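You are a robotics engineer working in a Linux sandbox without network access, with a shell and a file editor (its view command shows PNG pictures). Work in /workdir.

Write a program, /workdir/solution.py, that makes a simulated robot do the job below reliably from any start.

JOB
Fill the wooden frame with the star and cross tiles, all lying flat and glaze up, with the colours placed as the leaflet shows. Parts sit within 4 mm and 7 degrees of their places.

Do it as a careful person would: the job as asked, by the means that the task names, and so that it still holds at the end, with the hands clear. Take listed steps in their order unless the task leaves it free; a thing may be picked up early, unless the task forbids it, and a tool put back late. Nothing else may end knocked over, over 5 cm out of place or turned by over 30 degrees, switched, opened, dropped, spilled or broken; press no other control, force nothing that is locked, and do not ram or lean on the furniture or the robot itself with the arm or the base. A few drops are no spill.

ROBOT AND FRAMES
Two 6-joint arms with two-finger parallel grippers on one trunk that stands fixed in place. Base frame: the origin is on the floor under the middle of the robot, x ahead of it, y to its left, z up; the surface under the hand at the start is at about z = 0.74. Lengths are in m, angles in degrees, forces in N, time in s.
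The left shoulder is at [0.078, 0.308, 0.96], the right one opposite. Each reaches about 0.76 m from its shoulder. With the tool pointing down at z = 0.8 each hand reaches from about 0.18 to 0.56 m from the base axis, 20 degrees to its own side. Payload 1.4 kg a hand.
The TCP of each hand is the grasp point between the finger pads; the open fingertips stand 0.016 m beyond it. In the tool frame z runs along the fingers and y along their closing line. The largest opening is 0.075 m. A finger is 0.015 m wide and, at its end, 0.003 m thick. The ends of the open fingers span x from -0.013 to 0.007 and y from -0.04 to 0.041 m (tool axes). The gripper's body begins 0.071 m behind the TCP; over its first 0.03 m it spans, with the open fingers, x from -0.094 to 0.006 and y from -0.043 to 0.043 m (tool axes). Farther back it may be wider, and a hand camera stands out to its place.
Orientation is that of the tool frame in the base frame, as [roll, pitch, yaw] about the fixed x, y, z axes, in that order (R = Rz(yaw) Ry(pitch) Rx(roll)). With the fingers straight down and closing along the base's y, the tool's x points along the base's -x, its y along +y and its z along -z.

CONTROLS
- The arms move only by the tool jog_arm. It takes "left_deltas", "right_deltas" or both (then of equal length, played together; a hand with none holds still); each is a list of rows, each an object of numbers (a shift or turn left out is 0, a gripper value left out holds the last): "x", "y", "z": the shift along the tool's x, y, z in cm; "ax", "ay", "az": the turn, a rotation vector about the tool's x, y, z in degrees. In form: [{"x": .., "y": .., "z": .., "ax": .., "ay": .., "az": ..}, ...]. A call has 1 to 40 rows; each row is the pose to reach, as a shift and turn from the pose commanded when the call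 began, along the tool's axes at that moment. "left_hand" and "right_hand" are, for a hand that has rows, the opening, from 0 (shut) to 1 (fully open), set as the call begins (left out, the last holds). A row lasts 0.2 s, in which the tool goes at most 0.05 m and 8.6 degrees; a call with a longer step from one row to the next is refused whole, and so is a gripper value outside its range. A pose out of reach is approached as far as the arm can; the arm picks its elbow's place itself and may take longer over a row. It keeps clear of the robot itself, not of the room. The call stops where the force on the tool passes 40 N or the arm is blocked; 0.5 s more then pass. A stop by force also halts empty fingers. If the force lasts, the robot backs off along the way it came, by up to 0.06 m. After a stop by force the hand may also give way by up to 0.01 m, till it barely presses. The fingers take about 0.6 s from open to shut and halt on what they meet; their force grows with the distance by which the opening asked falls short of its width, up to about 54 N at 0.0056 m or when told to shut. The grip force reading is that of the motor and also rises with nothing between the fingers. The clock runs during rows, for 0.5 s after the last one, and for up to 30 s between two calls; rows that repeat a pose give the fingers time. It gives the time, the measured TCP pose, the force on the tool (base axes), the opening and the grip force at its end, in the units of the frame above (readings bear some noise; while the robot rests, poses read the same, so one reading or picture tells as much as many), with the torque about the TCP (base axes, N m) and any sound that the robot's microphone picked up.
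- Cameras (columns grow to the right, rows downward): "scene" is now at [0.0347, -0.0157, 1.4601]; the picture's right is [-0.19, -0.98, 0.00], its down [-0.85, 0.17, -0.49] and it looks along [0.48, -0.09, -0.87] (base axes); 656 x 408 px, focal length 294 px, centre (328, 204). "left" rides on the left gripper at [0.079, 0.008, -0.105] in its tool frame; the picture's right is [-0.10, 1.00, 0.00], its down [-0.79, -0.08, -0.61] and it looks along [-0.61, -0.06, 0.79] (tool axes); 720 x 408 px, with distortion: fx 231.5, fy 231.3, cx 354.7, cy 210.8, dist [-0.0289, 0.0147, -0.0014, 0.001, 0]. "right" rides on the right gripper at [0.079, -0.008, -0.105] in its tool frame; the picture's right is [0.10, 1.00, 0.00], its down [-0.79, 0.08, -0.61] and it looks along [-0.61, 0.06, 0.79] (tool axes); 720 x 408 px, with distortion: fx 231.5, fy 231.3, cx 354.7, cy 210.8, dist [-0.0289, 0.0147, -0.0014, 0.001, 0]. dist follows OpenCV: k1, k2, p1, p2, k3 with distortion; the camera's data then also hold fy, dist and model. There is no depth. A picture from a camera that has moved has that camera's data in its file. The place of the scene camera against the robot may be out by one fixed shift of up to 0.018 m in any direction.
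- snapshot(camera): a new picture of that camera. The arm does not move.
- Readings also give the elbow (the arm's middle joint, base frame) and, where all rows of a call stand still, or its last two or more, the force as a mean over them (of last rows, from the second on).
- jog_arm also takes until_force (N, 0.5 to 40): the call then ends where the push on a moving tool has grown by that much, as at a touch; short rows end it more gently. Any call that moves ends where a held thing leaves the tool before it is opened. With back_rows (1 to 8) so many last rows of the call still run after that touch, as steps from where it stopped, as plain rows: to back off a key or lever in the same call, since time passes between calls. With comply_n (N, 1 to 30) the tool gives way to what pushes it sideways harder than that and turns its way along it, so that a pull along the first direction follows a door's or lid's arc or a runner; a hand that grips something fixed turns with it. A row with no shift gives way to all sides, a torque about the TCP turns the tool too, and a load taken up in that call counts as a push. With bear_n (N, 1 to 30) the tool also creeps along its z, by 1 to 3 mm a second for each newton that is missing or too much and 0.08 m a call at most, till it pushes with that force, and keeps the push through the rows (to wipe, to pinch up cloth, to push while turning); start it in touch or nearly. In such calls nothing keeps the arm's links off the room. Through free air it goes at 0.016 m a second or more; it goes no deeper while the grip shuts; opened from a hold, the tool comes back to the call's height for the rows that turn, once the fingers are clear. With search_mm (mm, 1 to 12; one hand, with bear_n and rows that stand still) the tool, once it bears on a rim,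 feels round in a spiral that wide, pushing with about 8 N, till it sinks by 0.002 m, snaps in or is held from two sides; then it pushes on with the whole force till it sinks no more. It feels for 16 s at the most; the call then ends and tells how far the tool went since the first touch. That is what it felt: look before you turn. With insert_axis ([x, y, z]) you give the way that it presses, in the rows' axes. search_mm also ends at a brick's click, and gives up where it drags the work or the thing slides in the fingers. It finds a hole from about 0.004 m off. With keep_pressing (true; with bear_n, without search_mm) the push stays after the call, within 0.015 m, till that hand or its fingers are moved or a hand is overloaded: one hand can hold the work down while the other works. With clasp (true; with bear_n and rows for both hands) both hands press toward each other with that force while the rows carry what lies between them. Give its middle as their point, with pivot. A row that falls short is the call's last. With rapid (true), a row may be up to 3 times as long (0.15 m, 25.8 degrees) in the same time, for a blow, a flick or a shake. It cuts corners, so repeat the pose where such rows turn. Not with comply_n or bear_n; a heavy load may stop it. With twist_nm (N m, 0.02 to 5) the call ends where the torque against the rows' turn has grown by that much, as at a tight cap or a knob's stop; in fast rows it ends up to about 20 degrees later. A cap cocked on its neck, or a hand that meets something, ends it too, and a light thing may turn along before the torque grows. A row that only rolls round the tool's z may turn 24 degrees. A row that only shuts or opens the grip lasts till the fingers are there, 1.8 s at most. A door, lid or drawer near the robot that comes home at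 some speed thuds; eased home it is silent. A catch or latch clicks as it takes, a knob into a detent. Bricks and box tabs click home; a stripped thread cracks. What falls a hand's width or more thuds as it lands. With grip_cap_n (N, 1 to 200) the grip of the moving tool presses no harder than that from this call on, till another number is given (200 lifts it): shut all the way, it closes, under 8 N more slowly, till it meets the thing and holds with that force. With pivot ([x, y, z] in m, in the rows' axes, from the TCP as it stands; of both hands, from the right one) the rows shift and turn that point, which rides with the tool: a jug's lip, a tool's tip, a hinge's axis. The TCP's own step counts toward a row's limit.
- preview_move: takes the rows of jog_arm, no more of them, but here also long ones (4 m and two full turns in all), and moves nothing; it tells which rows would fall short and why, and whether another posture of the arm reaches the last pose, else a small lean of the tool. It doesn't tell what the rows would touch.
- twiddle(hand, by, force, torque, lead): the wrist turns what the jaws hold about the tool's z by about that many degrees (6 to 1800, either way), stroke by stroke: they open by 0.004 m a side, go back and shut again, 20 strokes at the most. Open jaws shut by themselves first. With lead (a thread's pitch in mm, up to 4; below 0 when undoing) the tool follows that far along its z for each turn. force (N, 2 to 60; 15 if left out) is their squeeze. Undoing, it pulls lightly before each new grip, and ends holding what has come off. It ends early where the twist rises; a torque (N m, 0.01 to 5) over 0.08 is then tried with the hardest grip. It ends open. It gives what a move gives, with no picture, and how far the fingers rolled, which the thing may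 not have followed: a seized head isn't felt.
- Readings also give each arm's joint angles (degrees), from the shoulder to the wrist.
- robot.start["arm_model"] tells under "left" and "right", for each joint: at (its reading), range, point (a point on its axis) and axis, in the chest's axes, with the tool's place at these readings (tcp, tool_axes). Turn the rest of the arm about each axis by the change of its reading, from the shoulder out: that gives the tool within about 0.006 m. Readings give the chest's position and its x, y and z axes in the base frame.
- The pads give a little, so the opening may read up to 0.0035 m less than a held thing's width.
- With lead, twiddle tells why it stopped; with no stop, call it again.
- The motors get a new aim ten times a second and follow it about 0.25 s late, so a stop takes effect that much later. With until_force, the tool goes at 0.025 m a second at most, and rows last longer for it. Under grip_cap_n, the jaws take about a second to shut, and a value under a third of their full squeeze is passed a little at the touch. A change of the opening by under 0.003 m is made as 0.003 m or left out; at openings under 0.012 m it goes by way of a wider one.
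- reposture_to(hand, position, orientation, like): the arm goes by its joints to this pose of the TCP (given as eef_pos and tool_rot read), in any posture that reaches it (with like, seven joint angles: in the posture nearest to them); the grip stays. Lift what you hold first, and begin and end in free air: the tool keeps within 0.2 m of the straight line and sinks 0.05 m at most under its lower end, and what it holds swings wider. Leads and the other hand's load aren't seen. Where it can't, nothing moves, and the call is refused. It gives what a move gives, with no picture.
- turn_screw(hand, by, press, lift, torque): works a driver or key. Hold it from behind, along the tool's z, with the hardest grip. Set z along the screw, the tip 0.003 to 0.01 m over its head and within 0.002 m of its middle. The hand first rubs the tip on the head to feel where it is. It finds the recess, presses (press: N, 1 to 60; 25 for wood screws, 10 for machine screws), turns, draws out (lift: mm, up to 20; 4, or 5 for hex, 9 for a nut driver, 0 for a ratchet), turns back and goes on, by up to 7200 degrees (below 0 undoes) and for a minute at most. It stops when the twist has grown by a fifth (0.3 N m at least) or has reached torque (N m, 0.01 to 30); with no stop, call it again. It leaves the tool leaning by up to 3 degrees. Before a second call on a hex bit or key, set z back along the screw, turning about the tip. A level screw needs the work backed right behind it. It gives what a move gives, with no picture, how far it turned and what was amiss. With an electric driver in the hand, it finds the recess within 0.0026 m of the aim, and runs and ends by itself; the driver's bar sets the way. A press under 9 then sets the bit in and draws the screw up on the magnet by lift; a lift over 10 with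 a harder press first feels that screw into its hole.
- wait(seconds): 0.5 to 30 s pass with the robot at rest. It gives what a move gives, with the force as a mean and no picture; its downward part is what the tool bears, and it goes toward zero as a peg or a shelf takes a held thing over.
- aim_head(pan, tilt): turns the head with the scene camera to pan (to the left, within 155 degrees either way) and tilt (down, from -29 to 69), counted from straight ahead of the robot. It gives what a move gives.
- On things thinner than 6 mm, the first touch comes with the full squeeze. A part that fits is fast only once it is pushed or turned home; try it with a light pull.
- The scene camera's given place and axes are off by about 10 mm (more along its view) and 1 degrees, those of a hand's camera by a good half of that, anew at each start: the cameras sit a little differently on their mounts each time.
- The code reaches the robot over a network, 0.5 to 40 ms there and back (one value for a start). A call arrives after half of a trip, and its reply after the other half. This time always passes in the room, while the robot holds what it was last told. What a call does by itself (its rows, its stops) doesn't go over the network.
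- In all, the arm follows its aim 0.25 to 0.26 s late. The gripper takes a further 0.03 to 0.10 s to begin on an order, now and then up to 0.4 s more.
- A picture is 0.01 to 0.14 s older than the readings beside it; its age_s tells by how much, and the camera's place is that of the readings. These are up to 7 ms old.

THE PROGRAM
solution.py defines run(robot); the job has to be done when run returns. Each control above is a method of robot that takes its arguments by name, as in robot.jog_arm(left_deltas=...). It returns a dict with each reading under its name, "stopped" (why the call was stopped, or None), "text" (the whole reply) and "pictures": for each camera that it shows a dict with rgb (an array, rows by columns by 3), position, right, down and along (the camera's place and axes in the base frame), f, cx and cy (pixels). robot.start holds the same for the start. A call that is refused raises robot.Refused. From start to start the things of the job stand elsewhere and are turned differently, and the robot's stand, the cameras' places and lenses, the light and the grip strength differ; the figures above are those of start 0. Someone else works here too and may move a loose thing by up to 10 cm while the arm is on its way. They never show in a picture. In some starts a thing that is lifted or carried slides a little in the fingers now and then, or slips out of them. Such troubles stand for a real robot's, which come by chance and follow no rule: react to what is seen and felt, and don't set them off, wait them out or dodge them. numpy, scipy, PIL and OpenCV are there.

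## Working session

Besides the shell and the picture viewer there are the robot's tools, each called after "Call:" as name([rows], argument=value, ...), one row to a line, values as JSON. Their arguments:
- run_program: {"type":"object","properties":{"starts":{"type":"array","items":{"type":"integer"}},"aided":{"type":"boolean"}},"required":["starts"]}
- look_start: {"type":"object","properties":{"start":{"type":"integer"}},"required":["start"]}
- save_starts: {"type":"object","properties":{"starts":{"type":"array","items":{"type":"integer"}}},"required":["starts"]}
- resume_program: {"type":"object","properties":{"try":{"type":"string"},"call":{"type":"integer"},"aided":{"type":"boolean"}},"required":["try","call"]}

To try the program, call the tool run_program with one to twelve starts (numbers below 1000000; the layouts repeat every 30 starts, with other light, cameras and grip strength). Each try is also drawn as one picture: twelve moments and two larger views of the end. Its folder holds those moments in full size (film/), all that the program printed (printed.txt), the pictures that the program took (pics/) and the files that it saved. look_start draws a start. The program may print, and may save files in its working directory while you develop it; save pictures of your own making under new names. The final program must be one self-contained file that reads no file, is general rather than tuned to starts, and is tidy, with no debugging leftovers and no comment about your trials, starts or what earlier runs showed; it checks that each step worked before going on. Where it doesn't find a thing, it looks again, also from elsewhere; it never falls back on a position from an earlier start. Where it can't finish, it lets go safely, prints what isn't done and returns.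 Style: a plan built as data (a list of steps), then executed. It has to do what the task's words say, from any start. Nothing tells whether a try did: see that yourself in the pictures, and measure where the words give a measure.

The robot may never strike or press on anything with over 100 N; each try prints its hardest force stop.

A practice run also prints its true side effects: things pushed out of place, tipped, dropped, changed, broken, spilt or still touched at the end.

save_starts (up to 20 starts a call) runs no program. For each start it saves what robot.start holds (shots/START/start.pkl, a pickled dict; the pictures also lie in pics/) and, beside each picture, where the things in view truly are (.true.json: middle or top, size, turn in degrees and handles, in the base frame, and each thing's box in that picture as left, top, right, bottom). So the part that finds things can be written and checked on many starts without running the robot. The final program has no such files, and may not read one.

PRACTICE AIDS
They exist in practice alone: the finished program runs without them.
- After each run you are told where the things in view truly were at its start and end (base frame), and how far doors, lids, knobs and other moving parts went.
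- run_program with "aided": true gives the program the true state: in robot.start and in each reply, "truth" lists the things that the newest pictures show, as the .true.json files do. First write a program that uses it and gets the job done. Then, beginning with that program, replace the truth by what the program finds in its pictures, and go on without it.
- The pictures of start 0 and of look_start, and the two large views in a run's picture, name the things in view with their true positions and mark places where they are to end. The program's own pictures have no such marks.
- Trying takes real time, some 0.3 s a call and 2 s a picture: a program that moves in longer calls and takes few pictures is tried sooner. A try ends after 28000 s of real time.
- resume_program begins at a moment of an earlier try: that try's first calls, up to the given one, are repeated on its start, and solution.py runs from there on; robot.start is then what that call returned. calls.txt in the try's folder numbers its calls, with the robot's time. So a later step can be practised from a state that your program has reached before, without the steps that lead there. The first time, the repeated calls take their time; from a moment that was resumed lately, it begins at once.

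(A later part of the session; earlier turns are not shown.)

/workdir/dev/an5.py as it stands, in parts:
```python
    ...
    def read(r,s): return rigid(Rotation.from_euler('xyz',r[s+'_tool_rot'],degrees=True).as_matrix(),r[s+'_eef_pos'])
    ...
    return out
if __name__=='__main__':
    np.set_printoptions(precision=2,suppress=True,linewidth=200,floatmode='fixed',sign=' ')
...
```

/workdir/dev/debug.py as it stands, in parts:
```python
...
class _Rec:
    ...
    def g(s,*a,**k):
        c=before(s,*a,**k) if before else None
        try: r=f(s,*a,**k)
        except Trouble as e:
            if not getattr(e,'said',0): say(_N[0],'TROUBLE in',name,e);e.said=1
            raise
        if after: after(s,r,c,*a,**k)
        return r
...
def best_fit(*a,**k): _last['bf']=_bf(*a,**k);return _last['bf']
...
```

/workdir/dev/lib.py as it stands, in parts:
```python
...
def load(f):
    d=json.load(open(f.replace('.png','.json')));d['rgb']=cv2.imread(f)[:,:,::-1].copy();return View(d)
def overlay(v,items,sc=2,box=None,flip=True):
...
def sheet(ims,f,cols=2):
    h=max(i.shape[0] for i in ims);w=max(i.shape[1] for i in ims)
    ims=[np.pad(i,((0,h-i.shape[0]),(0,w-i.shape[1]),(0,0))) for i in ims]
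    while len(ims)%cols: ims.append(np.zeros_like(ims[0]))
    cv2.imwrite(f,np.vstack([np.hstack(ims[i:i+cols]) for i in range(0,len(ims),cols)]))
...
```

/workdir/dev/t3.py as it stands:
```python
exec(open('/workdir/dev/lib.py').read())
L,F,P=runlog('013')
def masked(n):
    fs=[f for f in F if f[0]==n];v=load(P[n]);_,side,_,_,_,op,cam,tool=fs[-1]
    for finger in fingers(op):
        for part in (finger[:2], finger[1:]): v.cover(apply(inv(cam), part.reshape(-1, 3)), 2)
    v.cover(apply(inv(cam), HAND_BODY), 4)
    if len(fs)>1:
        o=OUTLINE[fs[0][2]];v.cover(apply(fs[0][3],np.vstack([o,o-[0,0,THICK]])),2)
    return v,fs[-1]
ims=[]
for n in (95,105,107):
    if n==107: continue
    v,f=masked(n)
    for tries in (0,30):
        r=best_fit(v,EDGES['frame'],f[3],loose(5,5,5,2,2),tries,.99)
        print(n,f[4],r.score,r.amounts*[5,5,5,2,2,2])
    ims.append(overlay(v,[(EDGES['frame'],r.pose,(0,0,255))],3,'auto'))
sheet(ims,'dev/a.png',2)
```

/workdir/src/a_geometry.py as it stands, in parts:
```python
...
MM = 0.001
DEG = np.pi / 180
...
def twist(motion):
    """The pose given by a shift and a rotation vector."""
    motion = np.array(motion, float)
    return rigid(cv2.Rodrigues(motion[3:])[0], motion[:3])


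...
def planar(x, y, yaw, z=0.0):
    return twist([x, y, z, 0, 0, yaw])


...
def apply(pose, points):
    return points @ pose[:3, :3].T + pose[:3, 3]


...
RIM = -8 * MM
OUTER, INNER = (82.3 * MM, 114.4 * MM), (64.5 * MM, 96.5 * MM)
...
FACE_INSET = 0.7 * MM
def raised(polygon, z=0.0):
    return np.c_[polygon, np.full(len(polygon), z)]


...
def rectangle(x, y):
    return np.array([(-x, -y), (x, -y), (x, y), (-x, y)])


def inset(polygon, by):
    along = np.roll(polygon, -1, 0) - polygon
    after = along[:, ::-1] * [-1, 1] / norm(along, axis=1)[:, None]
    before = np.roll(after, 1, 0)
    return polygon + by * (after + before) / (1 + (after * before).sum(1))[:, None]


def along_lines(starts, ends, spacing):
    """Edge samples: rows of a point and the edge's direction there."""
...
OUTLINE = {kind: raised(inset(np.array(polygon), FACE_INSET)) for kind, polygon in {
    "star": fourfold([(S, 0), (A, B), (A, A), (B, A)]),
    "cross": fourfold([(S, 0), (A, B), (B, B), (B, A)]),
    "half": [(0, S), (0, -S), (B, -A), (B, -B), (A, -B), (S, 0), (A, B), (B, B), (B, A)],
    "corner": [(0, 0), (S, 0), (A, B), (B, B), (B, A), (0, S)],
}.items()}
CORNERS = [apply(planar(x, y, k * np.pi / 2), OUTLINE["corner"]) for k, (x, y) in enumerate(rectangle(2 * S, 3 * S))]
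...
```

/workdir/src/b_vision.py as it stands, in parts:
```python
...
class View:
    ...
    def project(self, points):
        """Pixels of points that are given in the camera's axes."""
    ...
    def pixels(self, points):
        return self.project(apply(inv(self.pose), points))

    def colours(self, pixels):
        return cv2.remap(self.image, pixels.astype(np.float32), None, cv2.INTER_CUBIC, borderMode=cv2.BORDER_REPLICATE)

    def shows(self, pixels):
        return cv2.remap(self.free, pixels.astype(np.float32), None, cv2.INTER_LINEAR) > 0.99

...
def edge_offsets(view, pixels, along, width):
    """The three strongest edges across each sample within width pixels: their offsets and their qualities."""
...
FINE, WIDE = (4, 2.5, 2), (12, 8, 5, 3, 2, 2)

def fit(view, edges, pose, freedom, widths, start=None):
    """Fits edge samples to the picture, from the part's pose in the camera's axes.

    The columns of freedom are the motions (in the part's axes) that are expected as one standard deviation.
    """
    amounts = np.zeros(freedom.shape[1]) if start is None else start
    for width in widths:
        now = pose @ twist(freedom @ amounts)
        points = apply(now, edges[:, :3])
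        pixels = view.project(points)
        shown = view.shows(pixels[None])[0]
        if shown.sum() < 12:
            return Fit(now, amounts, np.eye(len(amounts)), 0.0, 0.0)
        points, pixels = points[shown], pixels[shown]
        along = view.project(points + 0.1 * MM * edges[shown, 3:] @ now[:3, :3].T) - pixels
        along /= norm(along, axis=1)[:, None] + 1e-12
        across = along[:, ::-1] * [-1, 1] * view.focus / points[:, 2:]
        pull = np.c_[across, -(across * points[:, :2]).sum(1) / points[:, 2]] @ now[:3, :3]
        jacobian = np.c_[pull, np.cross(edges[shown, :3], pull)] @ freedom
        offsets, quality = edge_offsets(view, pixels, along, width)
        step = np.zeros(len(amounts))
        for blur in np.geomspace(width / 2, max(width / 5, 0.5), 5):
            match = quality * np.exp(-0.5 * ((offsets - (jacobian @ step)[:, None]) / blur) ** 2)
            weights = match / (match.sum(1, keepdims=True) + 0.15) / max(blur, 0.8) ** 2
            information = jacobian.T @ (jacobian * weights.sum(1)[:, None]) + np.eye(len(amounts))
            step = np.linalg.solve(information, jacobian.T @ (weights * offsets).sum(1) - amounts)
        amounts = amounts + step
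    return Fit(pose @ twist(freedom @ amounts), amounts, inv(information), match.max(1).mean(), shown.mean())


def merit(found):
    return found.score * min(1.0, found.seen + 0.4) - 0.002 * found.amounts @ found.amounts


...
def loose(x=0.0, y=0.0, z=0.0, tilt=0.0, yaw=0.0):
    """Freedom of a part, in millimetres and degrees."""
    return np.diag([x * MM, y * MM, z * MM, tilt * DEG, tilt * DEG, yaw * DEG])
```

View /workdir/dev/a.png

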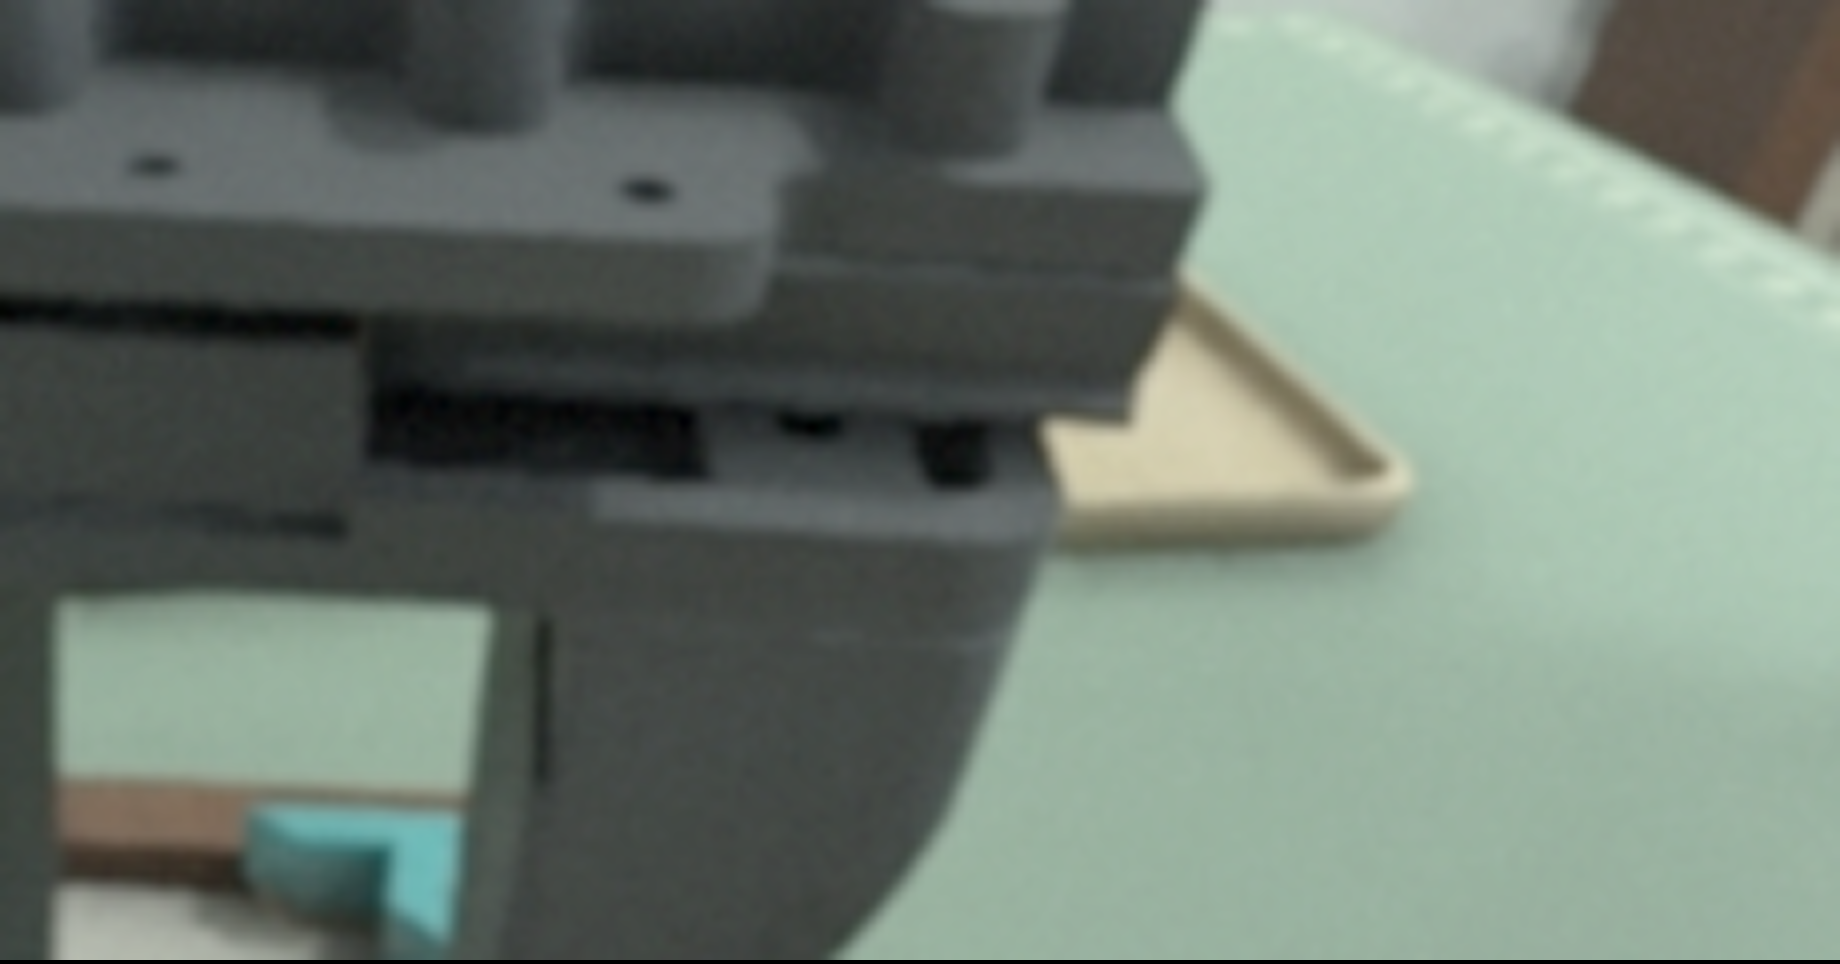

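```bash
cd /workdir; cat > dev/t4.py <<'E'
exec(open('/workdir/dev/t3.py').read().split('ims=[]')[0])
from scipy.optimize import least_squares
exec(open('/workdir/dev/lib.py').read().split('exec(')[0])
# per-segment residuals, mm
def segs():
    out=[]
    for name,poly in [('out',raised(rectangle(*OUTER),RIM)),('in',raised(rectangle(*INNER),RIM)),('bot',raised(rectangle(*OUTER),-35*MM)),('flo',raised(rectangle(*INNER),-17*MM))]+[('c%d'%k,c) for k,c in enumerate(CORNERS)]:
        for i,(a,b) in enumerate(zip(poly,np.roll(poly,-1,0))): out.append((name+'.%d'%i,along_lines([a],[b],2*MM)))
    return out
for n in map(int,sys.argv[1:]):
    v,f=masked(n);pose=f[3];s=''
    for name,e in segs():
        p=apply(pose,e[:,:3]);px=v.project(p);ok=v.shows(px[None])[0]
        if ok.sum()<4: continue
        al=v.project(p+1e-4*e[:,3:]@pose[:3,:3].T)-px;al/=norm(al,axis=1)[:,None]
        o,q=edge_offsets(v,px[ok],al[ok],4)
        s+=' %s:%+.1f(%.1f)'%(name,np.median(o[:,0]),np.median(q[:,0]))
    print(n,inv(pose)[:3,3]*1e3,s)
E
python3 dev/t4.py 31 44 95 105
```

```text
31 [ -69.93 -101.74  167.61]  out.1:-0.2(0.7) out.2:-0.2(0.9) out.3:-0.1(1.0) in.0:-2.1(0.9) in.1:+0.0(1.0) in.2:-0.1(1.0) in.3:-0.1(0.9) bot.1:+2.5(1.0) bot.2:+0.1(0.8) bot.3:+1.9(1.0) flo.0:-2.6(0.9) flo.1:-1.0(1.0) flo.2:-0.5(0.9) flo.3:-0.3(0.9) c0.0:+0.5(1.0) c0.1:+0.3(0.8) c0.2:+0.4(0.9) c0.3:+0.1(0.8) c0.4:+0.4(0.8) c0.5:+0.4(1.0) c1.0:-0.1(0.9) c1.1:-0.0(1.0) c1.2:-0.5(1.0) c1.3:+1.1(1.0) c1.4:+0.0(1.0) c1.5:-2.0(1.0) c2.0:+0.4(1.0) c2.1:-0.2(1.0) c2.2:-0.1(1.0) c2.3:-0.0(1.0) c2.4:-0.3(1.0) c2.5:+0.2(1.0) c3.0:+0.3(1.0) c3.1:+1.5(1.0) c3.2:+0.2(1.0) c3.5:-0.2(1.0)
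44 [ -77.22 -104.43  149.39]  out.1:-0.1(0.7) out.2:-0.5(1.0) out.3:-0.0(1.0) in.1:+0.0(1.0) in.2:-0.3(1.0) in.3:+0.1(0.9) bot.1:-2.1(1.0) bot.2:+1.2(1.0) bot.3:+1.0(1.0) flo.1:-0.3(1.0) flo.2:+0.2(1.0) flo.3:-0.7(0.9) c0.3:+0.2(0.8) c0.4:-0.1(0.8) c0.5:-0.2(1.0) c1.0:-0.4(0.9) c1.1:-0.4(1.0) c2.0:+0.4(1.0) c2.1:-0.1(1.0) c2.2:-0.1(1.0) c2.3:-0.2(1.0) c2.4:-0.3(1.0) c2.5:+0.2(1.0) c3.0:+0.7(1.0) c3.1:+1.7(1.0) c3.2:+0.4(1.0) c3.5:-0.0(1.0)
95 [  64.33 -132.72  149.  ]  out.0:-0.4(0.8) out.1:-0.0(0.8) out.3:-0.1(1.0) in.0:+0.2(0.9) in.1:-1.1(1.0) in.3:-0.1(0.9) bot.0:-0.7(0.9) bot.1:+3.6(0.8) bot.2:+0.4(0.9) bot.3:-2.5(1.0) flo.0:-2.9(0.8) flo.1:-1.1(1.0) flo.2:-1.7(1.0) flo.3:+0.3(1.0) c0.0:+0.6(1.0) c0.1:-0.6(0.6) c0.2:-0.1(0.9) c0.3:+0.1(0.8) c0.4:+1.9(0.9) c0.5:+0.6(1.0) c1.0:+0.7(1.0) c1.1:-0.1(0.8) c1.2:+0.2(1.0) c1.3:+0.2(1.0) c1.4:+0.3(0.9) c1.5:+1.1(1.0) c2.4:-2.5(1.0)
105 [  61.26 -120.01  124.15]  out.0:+2.5(0.9) out.1:-0.2(0.8) out.3:-0.1(1.0) in.0:-0.2(0.9) in.1:-1.5(1.0) in.3:+0.0(0.9) bot.0:-0.1(0.9) bot.1:-1.1(0.1) bot.3:-1.1(1.0) flo.0:-3.4(0.9) flo.1:-1.1(1.0) flo.3:+0.5(1.0) c0.0:+1.5(1.0) c0.1:+0.1(0.7) c0.2:-0.5(0.9) c0.3:+0.7(0.9) c0.4:+1.3(0.8) c0.5:+0.7(1.0) c1.0:+0.4(1.0) c1.1:+0.6(0.9) c1.2:+0.3(1.0) c1.3:+1.1(1.0) c1.4:+0.2(0.8) c1.5:+0.8(1.0)
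```

```bash
cd /workdir; cat > dev/t5.py <<'E'
exec(open('/workdir/dev/t3.py').read().split('ims=[]')[0])
def model(g):
    rim,ox,oy,ix,iy,ins,foot,floor=g[:8]
    cs=[apply(planar(x, y, k*np.pi/2), raised(inset(OUTLINE['corner'][:,:2],ins-FACE_INSET))) for k,(x,y) in enumerate(rectangle(2*S,3*S))]
    polys=[(raised(rectangle(ox,oy),rim),raised(rectangle(*OUTER)),3),(raised(rectangle(ix,iy),rim),raised(rectangle(*INNER)),3),(raised(rectangle(ox,oy),-35*MM),raised(rectangle(*OUTER)),4),(raised(rectangle(ix,iy),floor),raised(rectangle(*INNER)),4)]
    polys+=[(c,c0,2) for c,c0 in zip(cs,CORNERS)]+[(c+[0,0,foot],c0,2.5) for c,c0 in zip(cs,CORNERS)]
    rows=[];tags=[]
    for j,(p,p0,sp) in enumerate(polys):
        for i,(a,b,a0,b0) in enumerate(zip(p,np.roll(p,-1,0),p0,np.roll(p0,-1,0))):
            c=max(1,round(norm(b0-a0)/(sp*MM))-1)
            rows+=[np.r_[a+(b-a)*k/(c+1),(b-a)/norm(b-a)] for k in range(1,c+1)];tags+=['%s.%d'%(['out','in','bot','flo','c0','c1','c2','c3','f0','f1','f2','f3'][j],i)]*c
    return np.array(rows),np.array(tags)
G0=np.array([-8,82.3,114.4,64.5,96.5,.5,-11,-17])*MM
H=np.full((600,600),-1,np.float32)
def fill(poly,z): cv2.fillPoly(H,[np.round((poly[:,:2]/.0005+300)*16).astype(np.int32)],z,shift=4)
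fill(rectangle(*OUTER),RIM);fill(rectangle(*INNER),-17*MM)
for c in CORNERS: fill(c,0.)
for x,y,yaw in ((2,1,180),): HALF=apply(planar(x*S,y*S,yaw*DEG),OUTLINE['half'])
H=cv2.erode(H,np.ones((3,3)))
def vis(E,C):
    p=E[:,None,:3];h=np.arange(.001,.035,.001)[None,:,None];q=p+(C-p)*h/(C[2]-p[...,2:])
    z=cv2.remap(H,(q[...,:2]/.0005+300).astype(np.float32),None,cv2.INTER_NEAREST,borderValue=-1)
    return (z<q[...,2]).all(1)
if __name__=='__main__':
  ims=[];E,T=model(G0);tot=np.zeros((9,9));b=np.zeros(9)
  for n in (31,33,40,44,59,80,95,99,105):
    v,f=masked(n);pose=f[3];ok=vis(E,inv(pose)[:3,3])
    if len(sys.argv)>1: v.image=255*(v.image/255)**float(sys.argv[1])
    r=best_fit(v,E[ok],pose,loose(3,3,3,1,1),10,.99);s=''
    p=apply(r.pose,E[:,:3]);px=v.project(p);ok&=v.shows(px[None])[0]
    al=v.project(p+1e-4*E[:,3:]@r.pose[:3,:3].T)-px;al/=norm(al,axis=1)[:,None];o,q=edge_offsets(v,px,al,3)
    k=np.argmax(q*np.exp(-o**2/4),1);o=o[np.arange(len(o)),k];q=q[np.arange(len(o)),k]
    for t in dict.fromkeys(T):
        m=(T==t)&ok
        if m.sum()>=4 and n in (44,95,105): s+=' %s:%+.1f'%(t,np.median(o[m]))
    print(n,'%.2f'%r.score,r.amounts*[3,3,3,1,1,1],s)
    nrm=al[:,::-1]*[-1,1];J=[]
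    for i in range(6): J.append(((v.project(apply(r.pose@twist(np.eye(6)[i]*1e-4),E[:,:3]))-px)*nrm).sum(1)/1e-4)
    for i in range(8): J.append(((v.project(apply(r.pose,model(G0+np.eye(8)[i]*1e-4)[0][:,:3]))-px)*nrm).sum(1)/1e-4)
    J.append(((px-v.centre)*nrm).sum(1)/10)
    J=np.array(J).T[ok];w=(q/(1+(o/1.)**2)**2)[ok];I=J.T@(J*w[:,None]);g=J.T@(w*o[ok])
    K=I[6:,:6]@inv(I[:6,:6]);tot+=I[6:,6:]-K@I[:6,6:];b+=g[6:]-K@g[:6]
    if n in(95,105): ims.append(overlay(v,[(E[vis(E,inv(pose)[:3,3])],r.pose,(0,0,255))],3,'auto'))
  tot[2,2]+=1e12
  print((np.r_[G0,0]+np.linalg.solve(tot,b))*1e3,np.sqrt(np.diag(inv(tot)))*1e3)
  sheet(ims,'dev/a.png',2)
E
python3 dev/t5.py 1.6; python3 dev/t5.py
```

```text
31 0.64 [ 0.21  0.14 -0.43  0.08 -0.17  0.02] 
33 0.65 [ 0.14 -0.29  0.11  0.07  0.15  0.08] 
40 0.74 [ 0.13 -0.27  0.2   0.09  0.18  0.05] 
44 0.66 [ 0.22  0.15 -0.61  0.19 -0.31  0.  ]  out.1:-0.2 out.2:-0.1 out.3:+0.1 in.1:+0.3 in.2:-0.1 in.3:+0.3 flo.1:-0.2 flo.2:+0.0 flo.3:-0.5 c0.2:+0.4 c0.3:-0.3 c0.4:-0.2 c0.5:-0.7 c1.0:-0.4 c1.1:-1.5 c2.0:+0.2 c2.1:-0.3 c2.2:-0.5 c2.3:-0.5 c2.4:-0.5 c2.5:-0.2 c3.0:+0.1 c3.1:+1.0 c3.2:-0.1 c3.5:-0.0 f0.5:-2.4 f1.1:+1.1 f2.1:-1.2 f2.2:-0.2 f2.3:-0.1 f2.4:-0.8 f3.0:-0.5 f3.1:+1.3
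59 0.75 [ 0.11 -0.38  0.2   0.06  0.02 -0.01] 
80 0.69 [ 0.14  0.22  0.15 -0.13  0.11  0.08] 
95 0.62 [ 0.29  0.23  0.07  0.31  0.27 -0.13]  out.0:-0.2 out.1:-0.0 out.3:-0.1 in.0:+0.5 in.1:+1.0 in.3:+0.0 bot.0:-0.1 flo.1:+0.2 flo.2:+1.6 flo.3:+0.0 c0.0:+0.2 c0.1:+0.5 c0.2:-1.0 c0.3:-0.4 c0.4:+0.8 c0.5:+0.3 c1.0:+0.0 c1.1:-0.1 c1.2:-0.2 c1.3:-0.2 c1.4:-0.0 c1.5:+0.2 f0.0:+1.7 f0.1:-0.4 f0.3:+0.0 f0.4:-0.2 f1.0:-0.0 f1.5:+1.3 f2.2:+1.6 f2.3:-0.2
99 0.65 [-0.08 -0.01  0.13  0.11 -0.02  0.05] 
105 0.64 [-0.01  0.04  0.14  0.1  -0.01  0.04]  out.0:+0.1 out.1:-0.2 out.3:-0.1 in.0:-0.1 in.1:+0.9 in.3:+0.0 bot.0:+0.0 flo.1:-1.3 flo.3:+0.1 c0.0:-0.1 c0.1:-0.5 c0.2:-0.9 c0.3:+0.2 c0.4:+0.9 c0.5:+0.2 c1.0:-0.3 c1.2:-0.4 c1.3:+0.2 c1.4:-0.2 c1.5:-0.1 f0.0:+1.3 f0.1:-0.7 f0.3:+0.2 f0.4:+0.5 f1.0:+0.1 f1.2:+0.6 f1.5:+0.0
[ -8.11  82.28 114.4   64.52  96.44   0.58 -11.16 -17.11 -11.71] [ 0.09  0.07  0.    0.06  0.06  0.03  0.15  0.11 19.36]
31 0.67 [ 0.06  0.13 -0.24  0.02 -0.13  0.01] 
33 0.66 [ 0.01 -0.22  0.06  0.02  0.06  0.03] 
40 0.74 [-0.02 -0.28  0.36  0.07  0.25  0.05] 
44 0.67 [ 0.08  0.03 -0.35  0.1  -0.21 -0.02]  out.1:-0.2 out.2:-0.2 out.3:+0.1 in.1:+0.0 in.2:-0.3 in.3:+0.2 flo.1:+0.0 flo.2:+0.4 flo.3:-0.6 c0.2:+0.4 c0.3:-0.1 c0.4:-0.3 c0.5:-0.6 c1.0:-0.3 c1.1:-1.1 c2.0:+0.4 c2.1:-0.3 c2.2:-0.3 c2.3:-0.3 c2.4:-0.4 c2.5:-0.0 c3.0:+0.3 c3.1:+1.3 c3.2:+0.2 c3.5:+0.1 f0.5:-2.3 f1.1:+1.6 f2.1:-1.2 f2.2:-1.3 f2.3:-0.0 f2.4:-0.6 f3.0:-0.2 f3.1:+1.2
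59 0.71 [-0.02 -0.26  0.18  0.   -0.07 -0.02] 
80 0.68 [ 0.04  0.15  0.12 -0.11  0.04  0.01] 
95 0.56 [ 0.23  0.09  0.23  0.37  0.11 -0.15]  out.0:-0.4 out.1:-0.1 out.3:-0.3 in.0:+0.3 in.1:-1.1 in.3:-0.1 bot.0:-0.2 flo.1:-1.1 flo.2:+1.8 flo.3:+0.3 c0.0:+0.4 c0.1:+0.8 c0.2:-0.6 c0.3:-0.3 c0.4:+1.1 c0.5:+0.6 c1.0:+0.4 c1.1:-0.1 c1.2:-0.1 c1.3:+0.2 c1.4:+0.2 c1.5:+0.5 f0.0:+1.7 f0.1:-0.1 f0.3:-0.0 f0.4:+0.1 f1.0:+0.3 f1.5:+2.0 f2.2:+1.7 f2.3:-0.0
99 0.63 [-0.11 -0.04  0.02  0.08  0.01  0.04] 
105 0.60 [-0.08 -0.02  0.08  0.1  -0.01  0.04]  out.0:-0.1 out.1:-0.1 out.3:-0.2 in.0:-0.2 in.1:+0.9 in.3:-0.1 bot.0:-0.0 flo.1:-1.0 flo.3:+0.4 c0.0:+0.7 c0.1:-0.5 c0.2:-0.7 c0.3:+0.3 c0.4:+1.2 c0.5:+0.5 c1.0:+0.1 c1.2:-0.1 c1.3:+0.7 c1.4:+0.0 c1.5:+0.3 f0.0:+1.5 f0.1:-0.4 f0.3:+0.4 f0.4:+0.9 f1.0:+0.4 f1.2:+0.9 f1.5:+1.6
[ -8.25  82.32 114.4   64.5   96.44   0.49 -11.18 -16.93 -16.51] [ 0.09  0.07  0.    0.06  0.06  0.03  0.15  0.11 19.45]
```

```bash
cd /workdir; cat > dev/t6.py <<'E'
__name__='x';exec(open('/workdir/dev/t5.py').read())
G,K=float(sys.argv[1]),float(sys.argv[2])
def edge_offsets(view, pixels, along, width):
    steps = np.arange(-width - 1.5, width + 1.6, 0.5)
    line = pixels[:, None] + steps[None, :, None] * (along[:, None, ::-1] * [-1, 1])
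    profile = sum(view.colours(line + k * along[:, None]) for k in (-1, 0, 1)) / 3
    light = (np.maximum(profile,0)+1)**G
    slope = norm(light[:, 4:] - light[:, :-4] + light[:, 3:-1] - light[:, 1:-3], axis=2)
    before, at, after = slope[:, :-2], slope[:, 1:-1], slope[:, 2:]
    level=(profile[:,:-6]+profile[:,6:]).mean(2)/2+15
    strength = np.where((at > before) & (at >= after), at/level**G/G, 0)
    offsets = steps[3:-3] + 0.25 * (before - after) / np.minimum(before - 2 * at + after, -1e-9)
    strongest = np.argsort(-strength, 1)[:, :3]
    strength, offsets = np.take_along_axis(strength, strongest, 1), np.take_along_axis(offsets, strongest, 1)
    return np.where(strength > 0, offsets, 0), strength ** 2 / (strength ** 2 + K ** 2)
E,T=model(G0);s=''
if len(sys.argv)>3: keep=np.array([t[0]!='f' or t[1]=='l' for t in T]);E=E[keep]
for n in (31,33,40,44,59,80,95,99,105):
    v,f=masked(n);pose=f[3];ok=vis(E,inv(pose)[:3,3]);fr=loose(6,6,6,1.5,2)
    r=fit(v,E[ok],pose,fr,FINE);rs=[fit(v,E[ok],pose,fr,WIDE,x) for x in np.random.default_rng(0).normal(size=(24,6))]
    d=np.array([norm((x.amounts-r.amounts)[:3]*6) for x in rs]);sc=np.array([x.score for x in rs])
    s+=' %.2f/%.2f/%d'%(r.score,max(sc[d>1.],default=0),(d<1.).sum())
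print(G,K,s)
E
for a in "1 .2" "1 .12" "1.6 .2" "1.6 .12" "2.2 .2" "2.2 .12" "2.2 .12 x"; do python3 dev/t6.py $a; done
```

```text
1.0 0.2  0.68/0.51/9 0.68/0.65/1 0.75/0.66/3 0.68/0.43/14 0.73/0.56/14 0.70/0.53/15 0.58/0.41/13 0.65/0.52/10 0.62/0.45/9
1.0 0.12  0.71/0.54/8 0.71/0.68/2 0.77/0.63/3 0.70/0.67/13 0.77/0.60/13 0.73/0.57/14 0.62/0.60/9 0.69/0.55/9 0.66/0.52/6
1.6 0.2  0.63/0.47/9 0.64/0.60/1 0.74/0.65/3 0.65/0.64/13 0.75/0.61/14 0.69/0.51/16 0.61/0.42/13 0.64/0.50/10 0.63/0.41/9
1.6 0.12  0.66/0.53/7 0.68/0.63/1 0.76/0.61/3 0.68/0.67/12 0.79/0.66/12 0.73/0.55/14 0.65/0.53/10 0.69/0.49/8 0.68/0.48/6
2.2 0.2  0.55/0.42/9 0.58/0.55/0 0.67/0.63/4 0.59/0.57/13 0.72/0.59/14 0.63/0.46/15 0.58/0.48/12 0.58/0.46/9 0.58/0.38/9
2.2 0.12  0.58/0.48/8 0.62/0.59/1 0.70/0.57/3 0.63/0.60/11 0.77/0.65/12 0.68/0.51/14 0.63/0.53/10 0.63/0.55/7 0.63/0.51/6
2.2 0.12  0.63/0.51/8 0.63/0.60/3 0.74/0.62/5 0.66/0.64/9 0.79/0.66/13 0.71/0.53/14 0.67/0.53/10 0.66/0.45/9 0.66/0.56/7
```

```bash
cd /workdir; cat > dev/t6.py <<'E'
__name__='x';exec(open('/workdir/dev/t5.py').read())
K,K2,W=map(float,sys.argv[1:4])
def edge_offsets(view, pixels, along, width, tint):
    steps = np.arange(-width - 1.5, width + 1.6, 0.5)
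    line = pixels[:, None] + steps[None, :, None] * (along[:, None, ::-1] * [-1, 1])
    profile = np.maximum(sum(view.colours(line + k * along[:, None]) for k in (-1, 0, 1)) / 3,0)+10
    slope = norm(profile[:, 4:] - profile[:, :-4] + profile[:, 3:-1] - profile[:, 1:-3], axis=2)
    before, at, after = slope[:, :-2], slope[:, 1:-1], slope[:, 2:]
    change=np.log(profile[:,:-6]/profile[:,6:])
    hue=change-change.mean(2,keepdims=True)
    sat=lambda x,k:x*x/(x*x+k*k)
    gate=np.where(tint[:,3:]>0,W*(1-sat(norm(hue,axis=2),2*K2)),sat(np.maximum((hue*tint[:,None,:3]).sum(2),0),K2)) if K2 else 1
    quality = np.where((at > before) & (at >= after), sat(norm(change,axis=2),K)*gate, 0)
    offsets = steps[3:-3] + 0.25 * (before - after) / np.minimum(before - 2 * at + after, -1e-9)
    strongest = np.argsort(-quality, 1)[:, :3]
    quality, offsets = np.take_along_axis(quality, strongest, 1), np.take_along_axis(offsets, strongest, 1)
    return np.where(quality > 0, offsets, 0), quality
import inspect
code=src('b').split('def fit(')[1].split('def merit')[0].replace('edges[shown, 3:]','edges[shown, 3:6]').replace('along, width)','along, width, edges[shown,6:])')
exec('def fit('+code)
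E,T=model(G0);s=''
hole=np.array([t[:2] in('in','fl') for t in T]);E[hole,3:]*=-1
wood=np.array([t[:2] in('in','fl','ou','bo') for t in T]);top=np.array([t[0] in 'ioc' for t in T])
tint=np.where(wood[:,None],[.8,-.25,-.55],[-.82,.41,.41])
ims=[]
for n in (31,33,40,44,59,80,95,99,105):
    v,f=masked(n);pose=f[3];C=inv(pose)[:3,3];ok=vis(E,C);fr=loose(6,6,6,1.5,2)
    facing=np.cross(E[:,3:6],C-E[:,:3])[:,2]<0
    X=np.c_[E,tint,facing&top][ok]
    r=fit(v,X,pose,fr,FINE);rs=[fit(v,X,pose,fr,WIDE,x) for x in np.random.default_rng(0).normal(size=(24,6))]
    d=np.array([norm((x.amounts-r.amounts)[:3]*6) for x in rs]);sc=np.array([x.score for x in rs])
    s+=' %.2f/%.2f/%d'%(r.score,max(sc[d>1.],default=0),(d<1.).sum())
print(K,K2,W,s)
E
for a in ".12 0 1" ".12 .03 1" ".12 .05 1" ".12 .05 .5" ".12 .08 .5" ".12 .05 0"; do python3 dev/t6.py $a; done
```

```text
0.12 0.0 1.0  0.70/0.56/9 0.70/0.65/3 0.77/0.68/3 0.70/0.44/14 0.76/0.59/14 0.73/0.56/14 0.62/0.52/11 0.68/0.54/9 0.65/0.50/7
0.12 0.03 1.0  0.53/0.48/18 0.50/0.39/10 0.59/0.57/8 0.55/0.20/21 0.62/0.50/20 0.59/0.32/20 0.47/0.43/16 0.52/0.45/14 0.48/0.40/12
0.12 0.05 1.0  0.52/0.51/16 0.50/0.40/13 0.59/0.57/8 0.54/0.23/21 0.64/0.51/20 0.61/0.40/20 0.48/0.43/17 0.52/0.45/14 0.49/0.33/14
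0.12 0.05 0.5  0.49/0.48/18 0.48/0.37/13 0.55/0.54/9 0.51/0.20/21 0.57/0.44/20 0.55/0.30/21 0.43/0.39/17 0.48/0.41/14 0.45/0.40/14
0.12 0.08 0.5  0.46/0.44/16 0.44/0.35/14 0.51/0.50/10 0.48/0.19/21 0.55/0.47/20 0.53/0.29/21 0.41/0.37/18 0.46/0.39/15 0.42/0.31/14
0.12 0.05 0.0  0.47/0.46/19 0.46/0.35/18 0.52/0.50/16 0.48/0.18/23 0.51/0.42/22 0.50/0.36/22 0.38/0.26/23 0.44/0.27/22 0.41/0.34/17
```

```bash
cd /workdir; cat > dev/t7.py <<'E'
exec(open('/workdir/dev/t6.py').read().split('ims=[]')[0])
ims=[]
for n in (40,95):
    v,f=masked(n);pose=f[3];C=inv(pose)[:3,3];ok=vis(E,C);fr=loose(6,6,6,1.5,2)
    facing=np.cross(E[:,3:6],C-E[:,:3])[:,2]<0
    X=np.c_[E,tint,facing&top][ok]
    r=fit(v,X,pose,fr,FINE)
    p=apply(r.pose,X[:,:3]);px=v.project(p)
    al=v.project(p+1e-4*X[:,3:6]@r.pose[:3,:3].T)-px;al/=norm(al,axis=1)[:,None];o,q=edge_offsets(v,px,al,2,X[:,6:])
    m=(q*np.exp(-.5*(o/.7)**2)).max(1);cr=X[:,9]>0
    v.image=255*(v.image/255)**.7
    ims.append(overlay(v,[(X[(m>.4)&~cr],r.pose,(0,255,0)),(X[(m<=.4)&~cr],r.pose,(0,0,255)),(X[(m>.4)&cr],r.pose,(255,255,255)),(X[(m<=.4)&cr],r.pose,(255,0,255))],3,'auto'))
sheet(ims,'dev/a.png',2)
E
python3 dev/t7.py .12 .05 1
```

```text
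(no output)
```

View /workdir/dev/a.png

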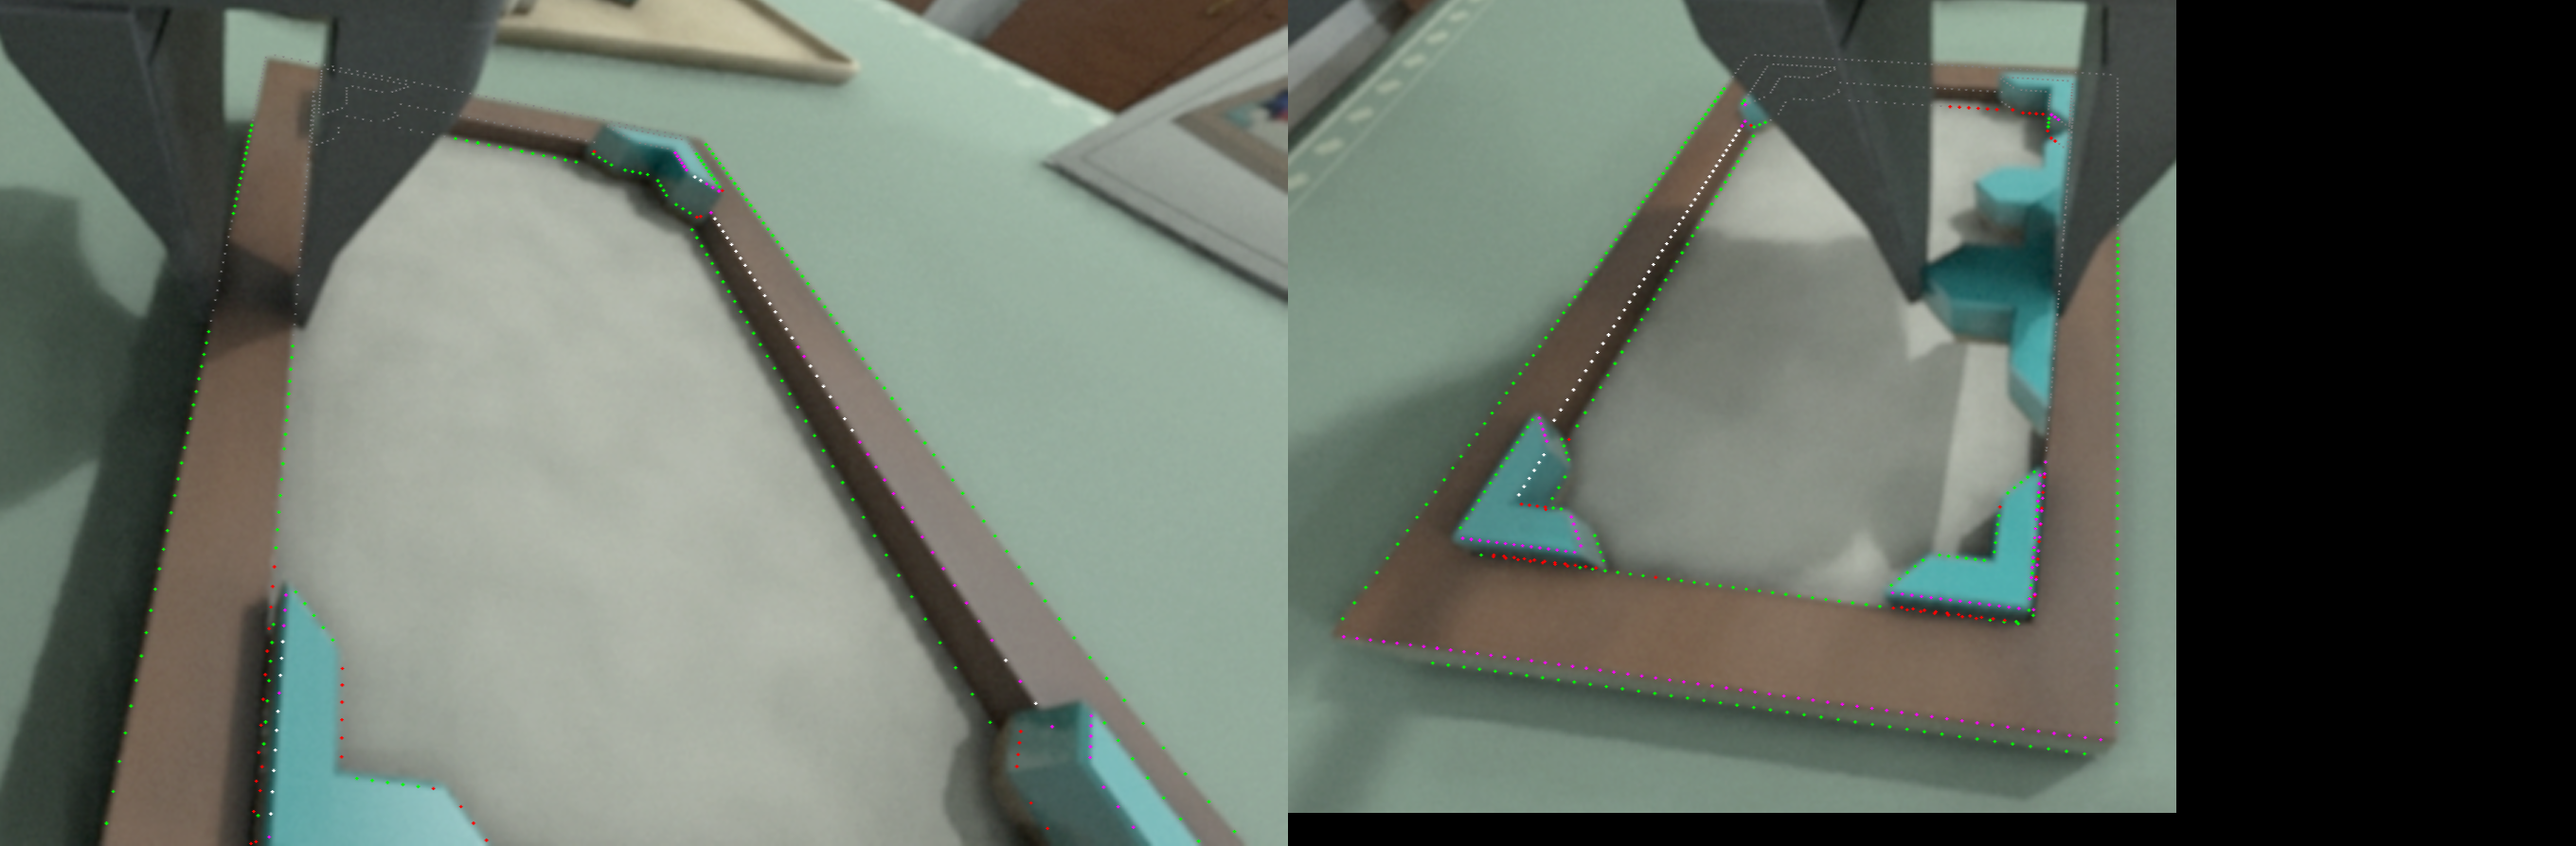

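```bash
cd /workdir; cat > dev/t8.py <<'E'
exec(open('/workdir/dev/t6.py').read().split('ims=[]')[0])
v,f=masked(95)
print([(z,v.project(apply(inv(f[6]),np.array([[.008,0,z*MM]])))[0].round()) for z in (-52,-56,-59,-62,-65,-71)],np.flatnonzero(v.free[:,360]>0)[0])
HAND_BODY = np.vstack([raised(rectangle(8 * MM, 62 * MM), z) for z in (-58 * MM, -90 * MM)])
def model2(g):
    X=model(g[:8])[0];cm=np.array([t[0]=='c' or (t[0]=='f' and t[1]!='l') for t in T]);wall=cm&np.array([t[-1] in '05' for t in T])
    out=X[:,[4,3,5]]*[1,-1,0];X[wall,:3]+=out[wall]*g[8];X[cm,:2]+=np.sign(X[cm,:2])*g[9:11];X[hole,3:]*=-1;return X
def setv(v,g,v0): v.focus=v0[0]*(1+g[11]*10)*[1,1+g[14]*10];v.centre=v0[1]+g[12:14]*1e3;v.distortion=np.array(v0[2])+[g[15]*10,0,0,0,0]
g=np.r_[G0,np.zeros(8)];N=len(g);pics=[masked(n) for n in (31,33,35,40,44,59,61,77,80,95,97,99,105)];v0=(pics[0][0].focus.copy(),pics[0][0].centre.copy(),list(pics[0][0].distortion));poses=[f[3] for v,f in pics]
for it in range(4):
  tot=np.zeros((N,N));b=np.zeros(N);E=model2(g);D=[model2(g+np.eye(N)[i]*1e-4) for i in range(N)];sc=[]
  for j,(v,f) in enumerate(pics):
    setv(v,g,v0);pose=poses[j];C=inv(pose)[:3,3];ok=vis(E,C);X=np.c_[E,tint,(np.cross(E[:,3:6],C-E[:,:3])[:,2]<0)&top]
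    r=best_fit(v,X[ok],pose,loose(3,3,3,1,1),6,.99);poses[j]=r.pose;sc.append(r.score)
    p=apply(r.pose,E[:,:3]);px=v.project(p);ok&=v.shows(px[None])[0]
    al=v.project(p+1e-4*E[:,3:]@r.pose[:3,:3].T)-px;al/=norm(al,axis=1)[:,None];o,q=edge_offsets(v,px,al,3,X[:,6:])
    k=np.argmax(q*np.exp(-o**2/8),1);o=o[np.arange(len(o)),k];q=q[np.arange(len(o)),k]
    nrm=al[:,::-1]*[-1,1];J=[]
    for i in range(6): J.append(((v.project(apply(r.pose@twist(np.eye(6)[i]*1e-4),E[:,:3]))-px)*nrm).sum(1)/1e-4)
    for i in range(N): setv(v,g+np.eye(N)[i]*1e-4,v0);J.append(((v.project(apply(r.pose,D[i][:,:3]))-px)*nrm).sum(1)/1e-4)
    J=np.array(J).T[ok];w=(q/(1+(o/1.5)**2)**2)[ok];I=J.T@(J*w[:,None]);gg=J.T@(w*o[ok])
    K_=I[6:,:6]@inv(I[:6,:6]);tot+=I[6:,6:]-K_@I[:6,6:];b+=gg[6:]-K_@gg[:6]
  tot[2,2]+=1e12;g=g+np.linalg.solve(tot,b);print(np.array(sc),'\n',g*1e3)
print(np.sqrt(np.diag(inv(tot)))*1e3)
E
python3 dev/t8.py .12 .05 1
```

```text
[(-52, array([368., 265.])), (-56, array([369., 273.])), (-59, array([369., 279.])), (-62, array([369., 286.])), (-65, array([370., 293.])), (-71, array([370., 309.]))] 0
[0.52 0.5  0.5  0.58 0.55 0.64 0.63 0.54 0.61 0.48 0.5  0.5  0.49] 
 [ -8.18  82.56 114.4   64.65  96.62   0.52 -11.19 -16.71   0.1    0.14   0.21  -0.23  -0.91  -0.92   0.65  -0.01]
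[0.52 0.51 0.5  0.59 0.58 0.7  0.68 0.59 0.65 0.52 0.53 0.53 0.52] 
 [ -8.1   82.67 114.4   64.71  96.74   0.63 -11.24 -16.56   0.32   0.16   0.32  -0.26  -1.12  -2.15   1.14   0.02]
[0.52 0.51 0.51 0.58 0.58 0.71 0.69 0.6  0.66 0.53 0.53 0.54 0.53] 
 [ -8.    82.64 114.4   64.66  96.82   0.71 -11.21 -16.42   0.47   0.11   0.39  -0.18  -1.19  -3.26   1.4    0.04]
[0.52 0.5  0.51 0.59 0.58 0.7  0.69 0.61 0.66 0.54 0.53 0.54 0.54] 
 [ -7.85  82.7  114.4   64.7   96.8    0.75 -11.06 -16.16   0.61   0.13   0.43  -0.79  -1.28  -6.25   2.01   0.02]
[0.13 0.44 0.   0.35 0.07 0.19 0.2  0.25 0.36 0.31 0.17 0.89 0.41 3.81 0.74 0.13]
```

```bash
cd /workdir; python3 - <<'E'
import json,glob
for s in (0,1,2,3,4,5,17):
    print(s,[ (lambda d:(d['f'],d.get('fy'),d['cx'],d['cy'],d.get('dist',[0])[0]))(json.load(open(glob.glob(f'shots/{s}/pics/*{c}.json')[0]))) for c in ('left','right','scene')])
E
cat dev/crop.py; cat $(ls shots/1/pics/*right.true.json) | tr -d ' \n' | head -c 900
```

```text
0 [(231.5, 231.3, 354.7, 210.8, -0.0289), (231.5, 231.3, 354.7, 210.8, -0.0289), (293.5, None, 328.0, 204.0, 0)]
1 [(231.5, 231.3, 354.7, 210.8, -0.0289), (231.5, 231.3, 354.7, 210.8, -0.0289), (286.6, None, 328.0, 204.0, 0)]
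2 [(231.5, 231.3, 354.7, 210.8, -0.0289), (231.5, 231.3, 354.7, 210.8, -0.0289), (247.8, None, 328.0, 204.0, 0)]
3 [(231.5, 231.3, 354.7, 210.8, -0.0289), (231.5, 231.3, 354.7, 210.8, -0.0289), (282.0, None, 328.0, 204.0, 0)]
4 [(231.5, 231.3, 354.7, 210.8, -0.0289), (231.5, 231.3, 354.7, 210.8, -0.0289), (248.2, None, 328.0, 204.0, 0)]
5 [(231.5, 231.3, 354.7, 210.8, -0.0289), (231.5, 231.3, 354.7, 210.8, -0.0289), (304.5, None, 328.0, 204.0, 0)]
17 [(231.5, 231.3, 354.7, 210.8, -0.0289), (231.5, 231.3, 354.7, 210.8, -0.0289), (262.2, None, 328.0, 204.0, 0)]
import sys,cv2,numpy as np
# crop.py out scale gamma  file:x0,y0,x1,y1 ... (coords in rotated image)
out,sc,g=sys.argv[1],float(sys.argv[2]),float(sys.argv[3])
ims=[]
for a in sys.argv[4:]:
    f,b=a.split(':');x0,y0,x1,y1=map(int,b.split(','))
    im=cv2.imread(f)
    if 'scene' not in f and 'film' not in f: im=im[::-1,::-1]
    im=(255*(im[y0:y1,x0:x1]/255.)**g).astype(np.uint8)
    ims.append(cv2.resize(im,None,fx=sc,fy=sc,interpolation=cv2.INTER_CUBIC))
w=max(i.shape[1] for i in ims)
cv2.imwrite(out,np.vstack([np.pad(i,((0,4),(0,w-i.shape[1]),(0,0))) for i in ims]))
{"time_s":0.0,"things":[{"name":"tileframe","centre":[0.453,-0.017,0.757],"size":[0.229,0.165,0.035],"yaw":-104.0,"tilt":0,"foot_top_z":[0.74,0.775],"box":[352,143,524,249]},{"name":"bluestartile","centre":[0.386,0.251,0.754],"size":[0.063,0.063,0.017],"yaw":-92.0,"tilt":0,"foot_top_z":[0.746,0.763],"box":[583,172,641,210]},{"name":"yellowstartile","centre":[0.475,0.335,0.754],"size":[0.063,0.063,0.017],"yaw":-66.0,"tilt":0,"foot_top_z":[0.746,0.763],"box":[595,221,645,250]},{"name":"crosstile","centre":[0.569,0.285,0.754],"size":[0.063,0.063,0.017],"yaw":-72.0,"tilt":0,"foot_top_z":[0.746,0.763],"box":[540,254,578,279]},{"name":"yellowstartile","centre":[0.39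,0.339,0.754],"size":[0.063,0.063,0.017],"yaw":-53.0,"tilt":0,"foot_top_z":[0.746,0.763],"box":[635,179,702,216]},{"name":"whitestartile","centre":[0.471,0.247,0.754],"size":[0.063,0.063,0.017],"yaw":-40.0,"tilt":0,"foot_top_z":[0.7
```

```bash
cd /workdir; sed -i 's/-58 \* MM/-62 * MM/; s/tot\[2,2\]+=1e12;/tot[np.ix_(FIX,FIX)]+=1e12*np.eye(len(FIX));/; s/^g=np.r_\[G0,np.zeros(8)\];/FIX=eval(sys.argv[4]);g=np.r_[G0,np.zeros(8)];/; s/print(np.array(sc),.\\n.,g\*1e3)/it==3 and print(np.array(sc),"\\n",g*1e3)/' dev/t8.py; sed -i '3d' dev/t8.py; python3 dev/t8.py .12 .05 1 "[2,11,12,13,14,15]" &  python3 dev/t8.py .12 .05 1 "[2,11,14,15]" > /tmp/o2; wait; cat /tmp/o2
```

```text
[0.52 0.51 0.49 0.6  0.58 0.7  0.69 0.6  0.66 0.53 0.53 0.53 0.52] 
 [ -8.12  82.34 114.4   64.4   96.59   0.54 -11.39 -16.59   0.17  -0.03   0.46   0.    -0.    -0.     0.    -0.  ]
[0.07 0.08 0.   0.07 0.06 0.18 0.1  0.08 0.33 0.16 0.16 0.   0.   0.   0.   0.  ]
[0.52 0.51 0.51 0.56 0.59 0.7  0.69 0.6  0.66 0.54 0.5  0.52 0.52] 
 [ -8.01  81.53 114.4   63.75  96.55   0.31 -11.12 -16.3   -0.35  -0.42   0.65   0.    -0.47  -5.35   0.     0.  ]
[0.1  0.34 0.   0.27 0.07 0.18 0.14 0.16 0.34 0.26 0.17 0.   0.37 2.07 0.   0.  ]
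```

```bash
cd /workdir; python3 -c "
import cv2
im=cv2.imread('runs/013_start1/film.png');print(im.shape);h=im.shape[0];cv2.imwrite('dev/a.png',im[int(h*.58):])"; ls runs/013_start1/film; cat runs/013_start1/printed.txt | tail -5 | cut -c1-300
```

```text
(1000, 1280, 3)
00_0s.png
01_7s.png
02_21s.png
03_27s.png
04_43s.png
05_54s.png
06_67s.png
07_78s.png
08_88s.png
09_98s.png
10_112s.png
11_123s.png
    try: r=f(s,*a,**k)
           ~^^^^^^^^^^
  File "solution.py", line 602, in see_frame
    raise Trouble("the frame is not in sight")
<run_path>.Trouble: the frame is not in sight
```

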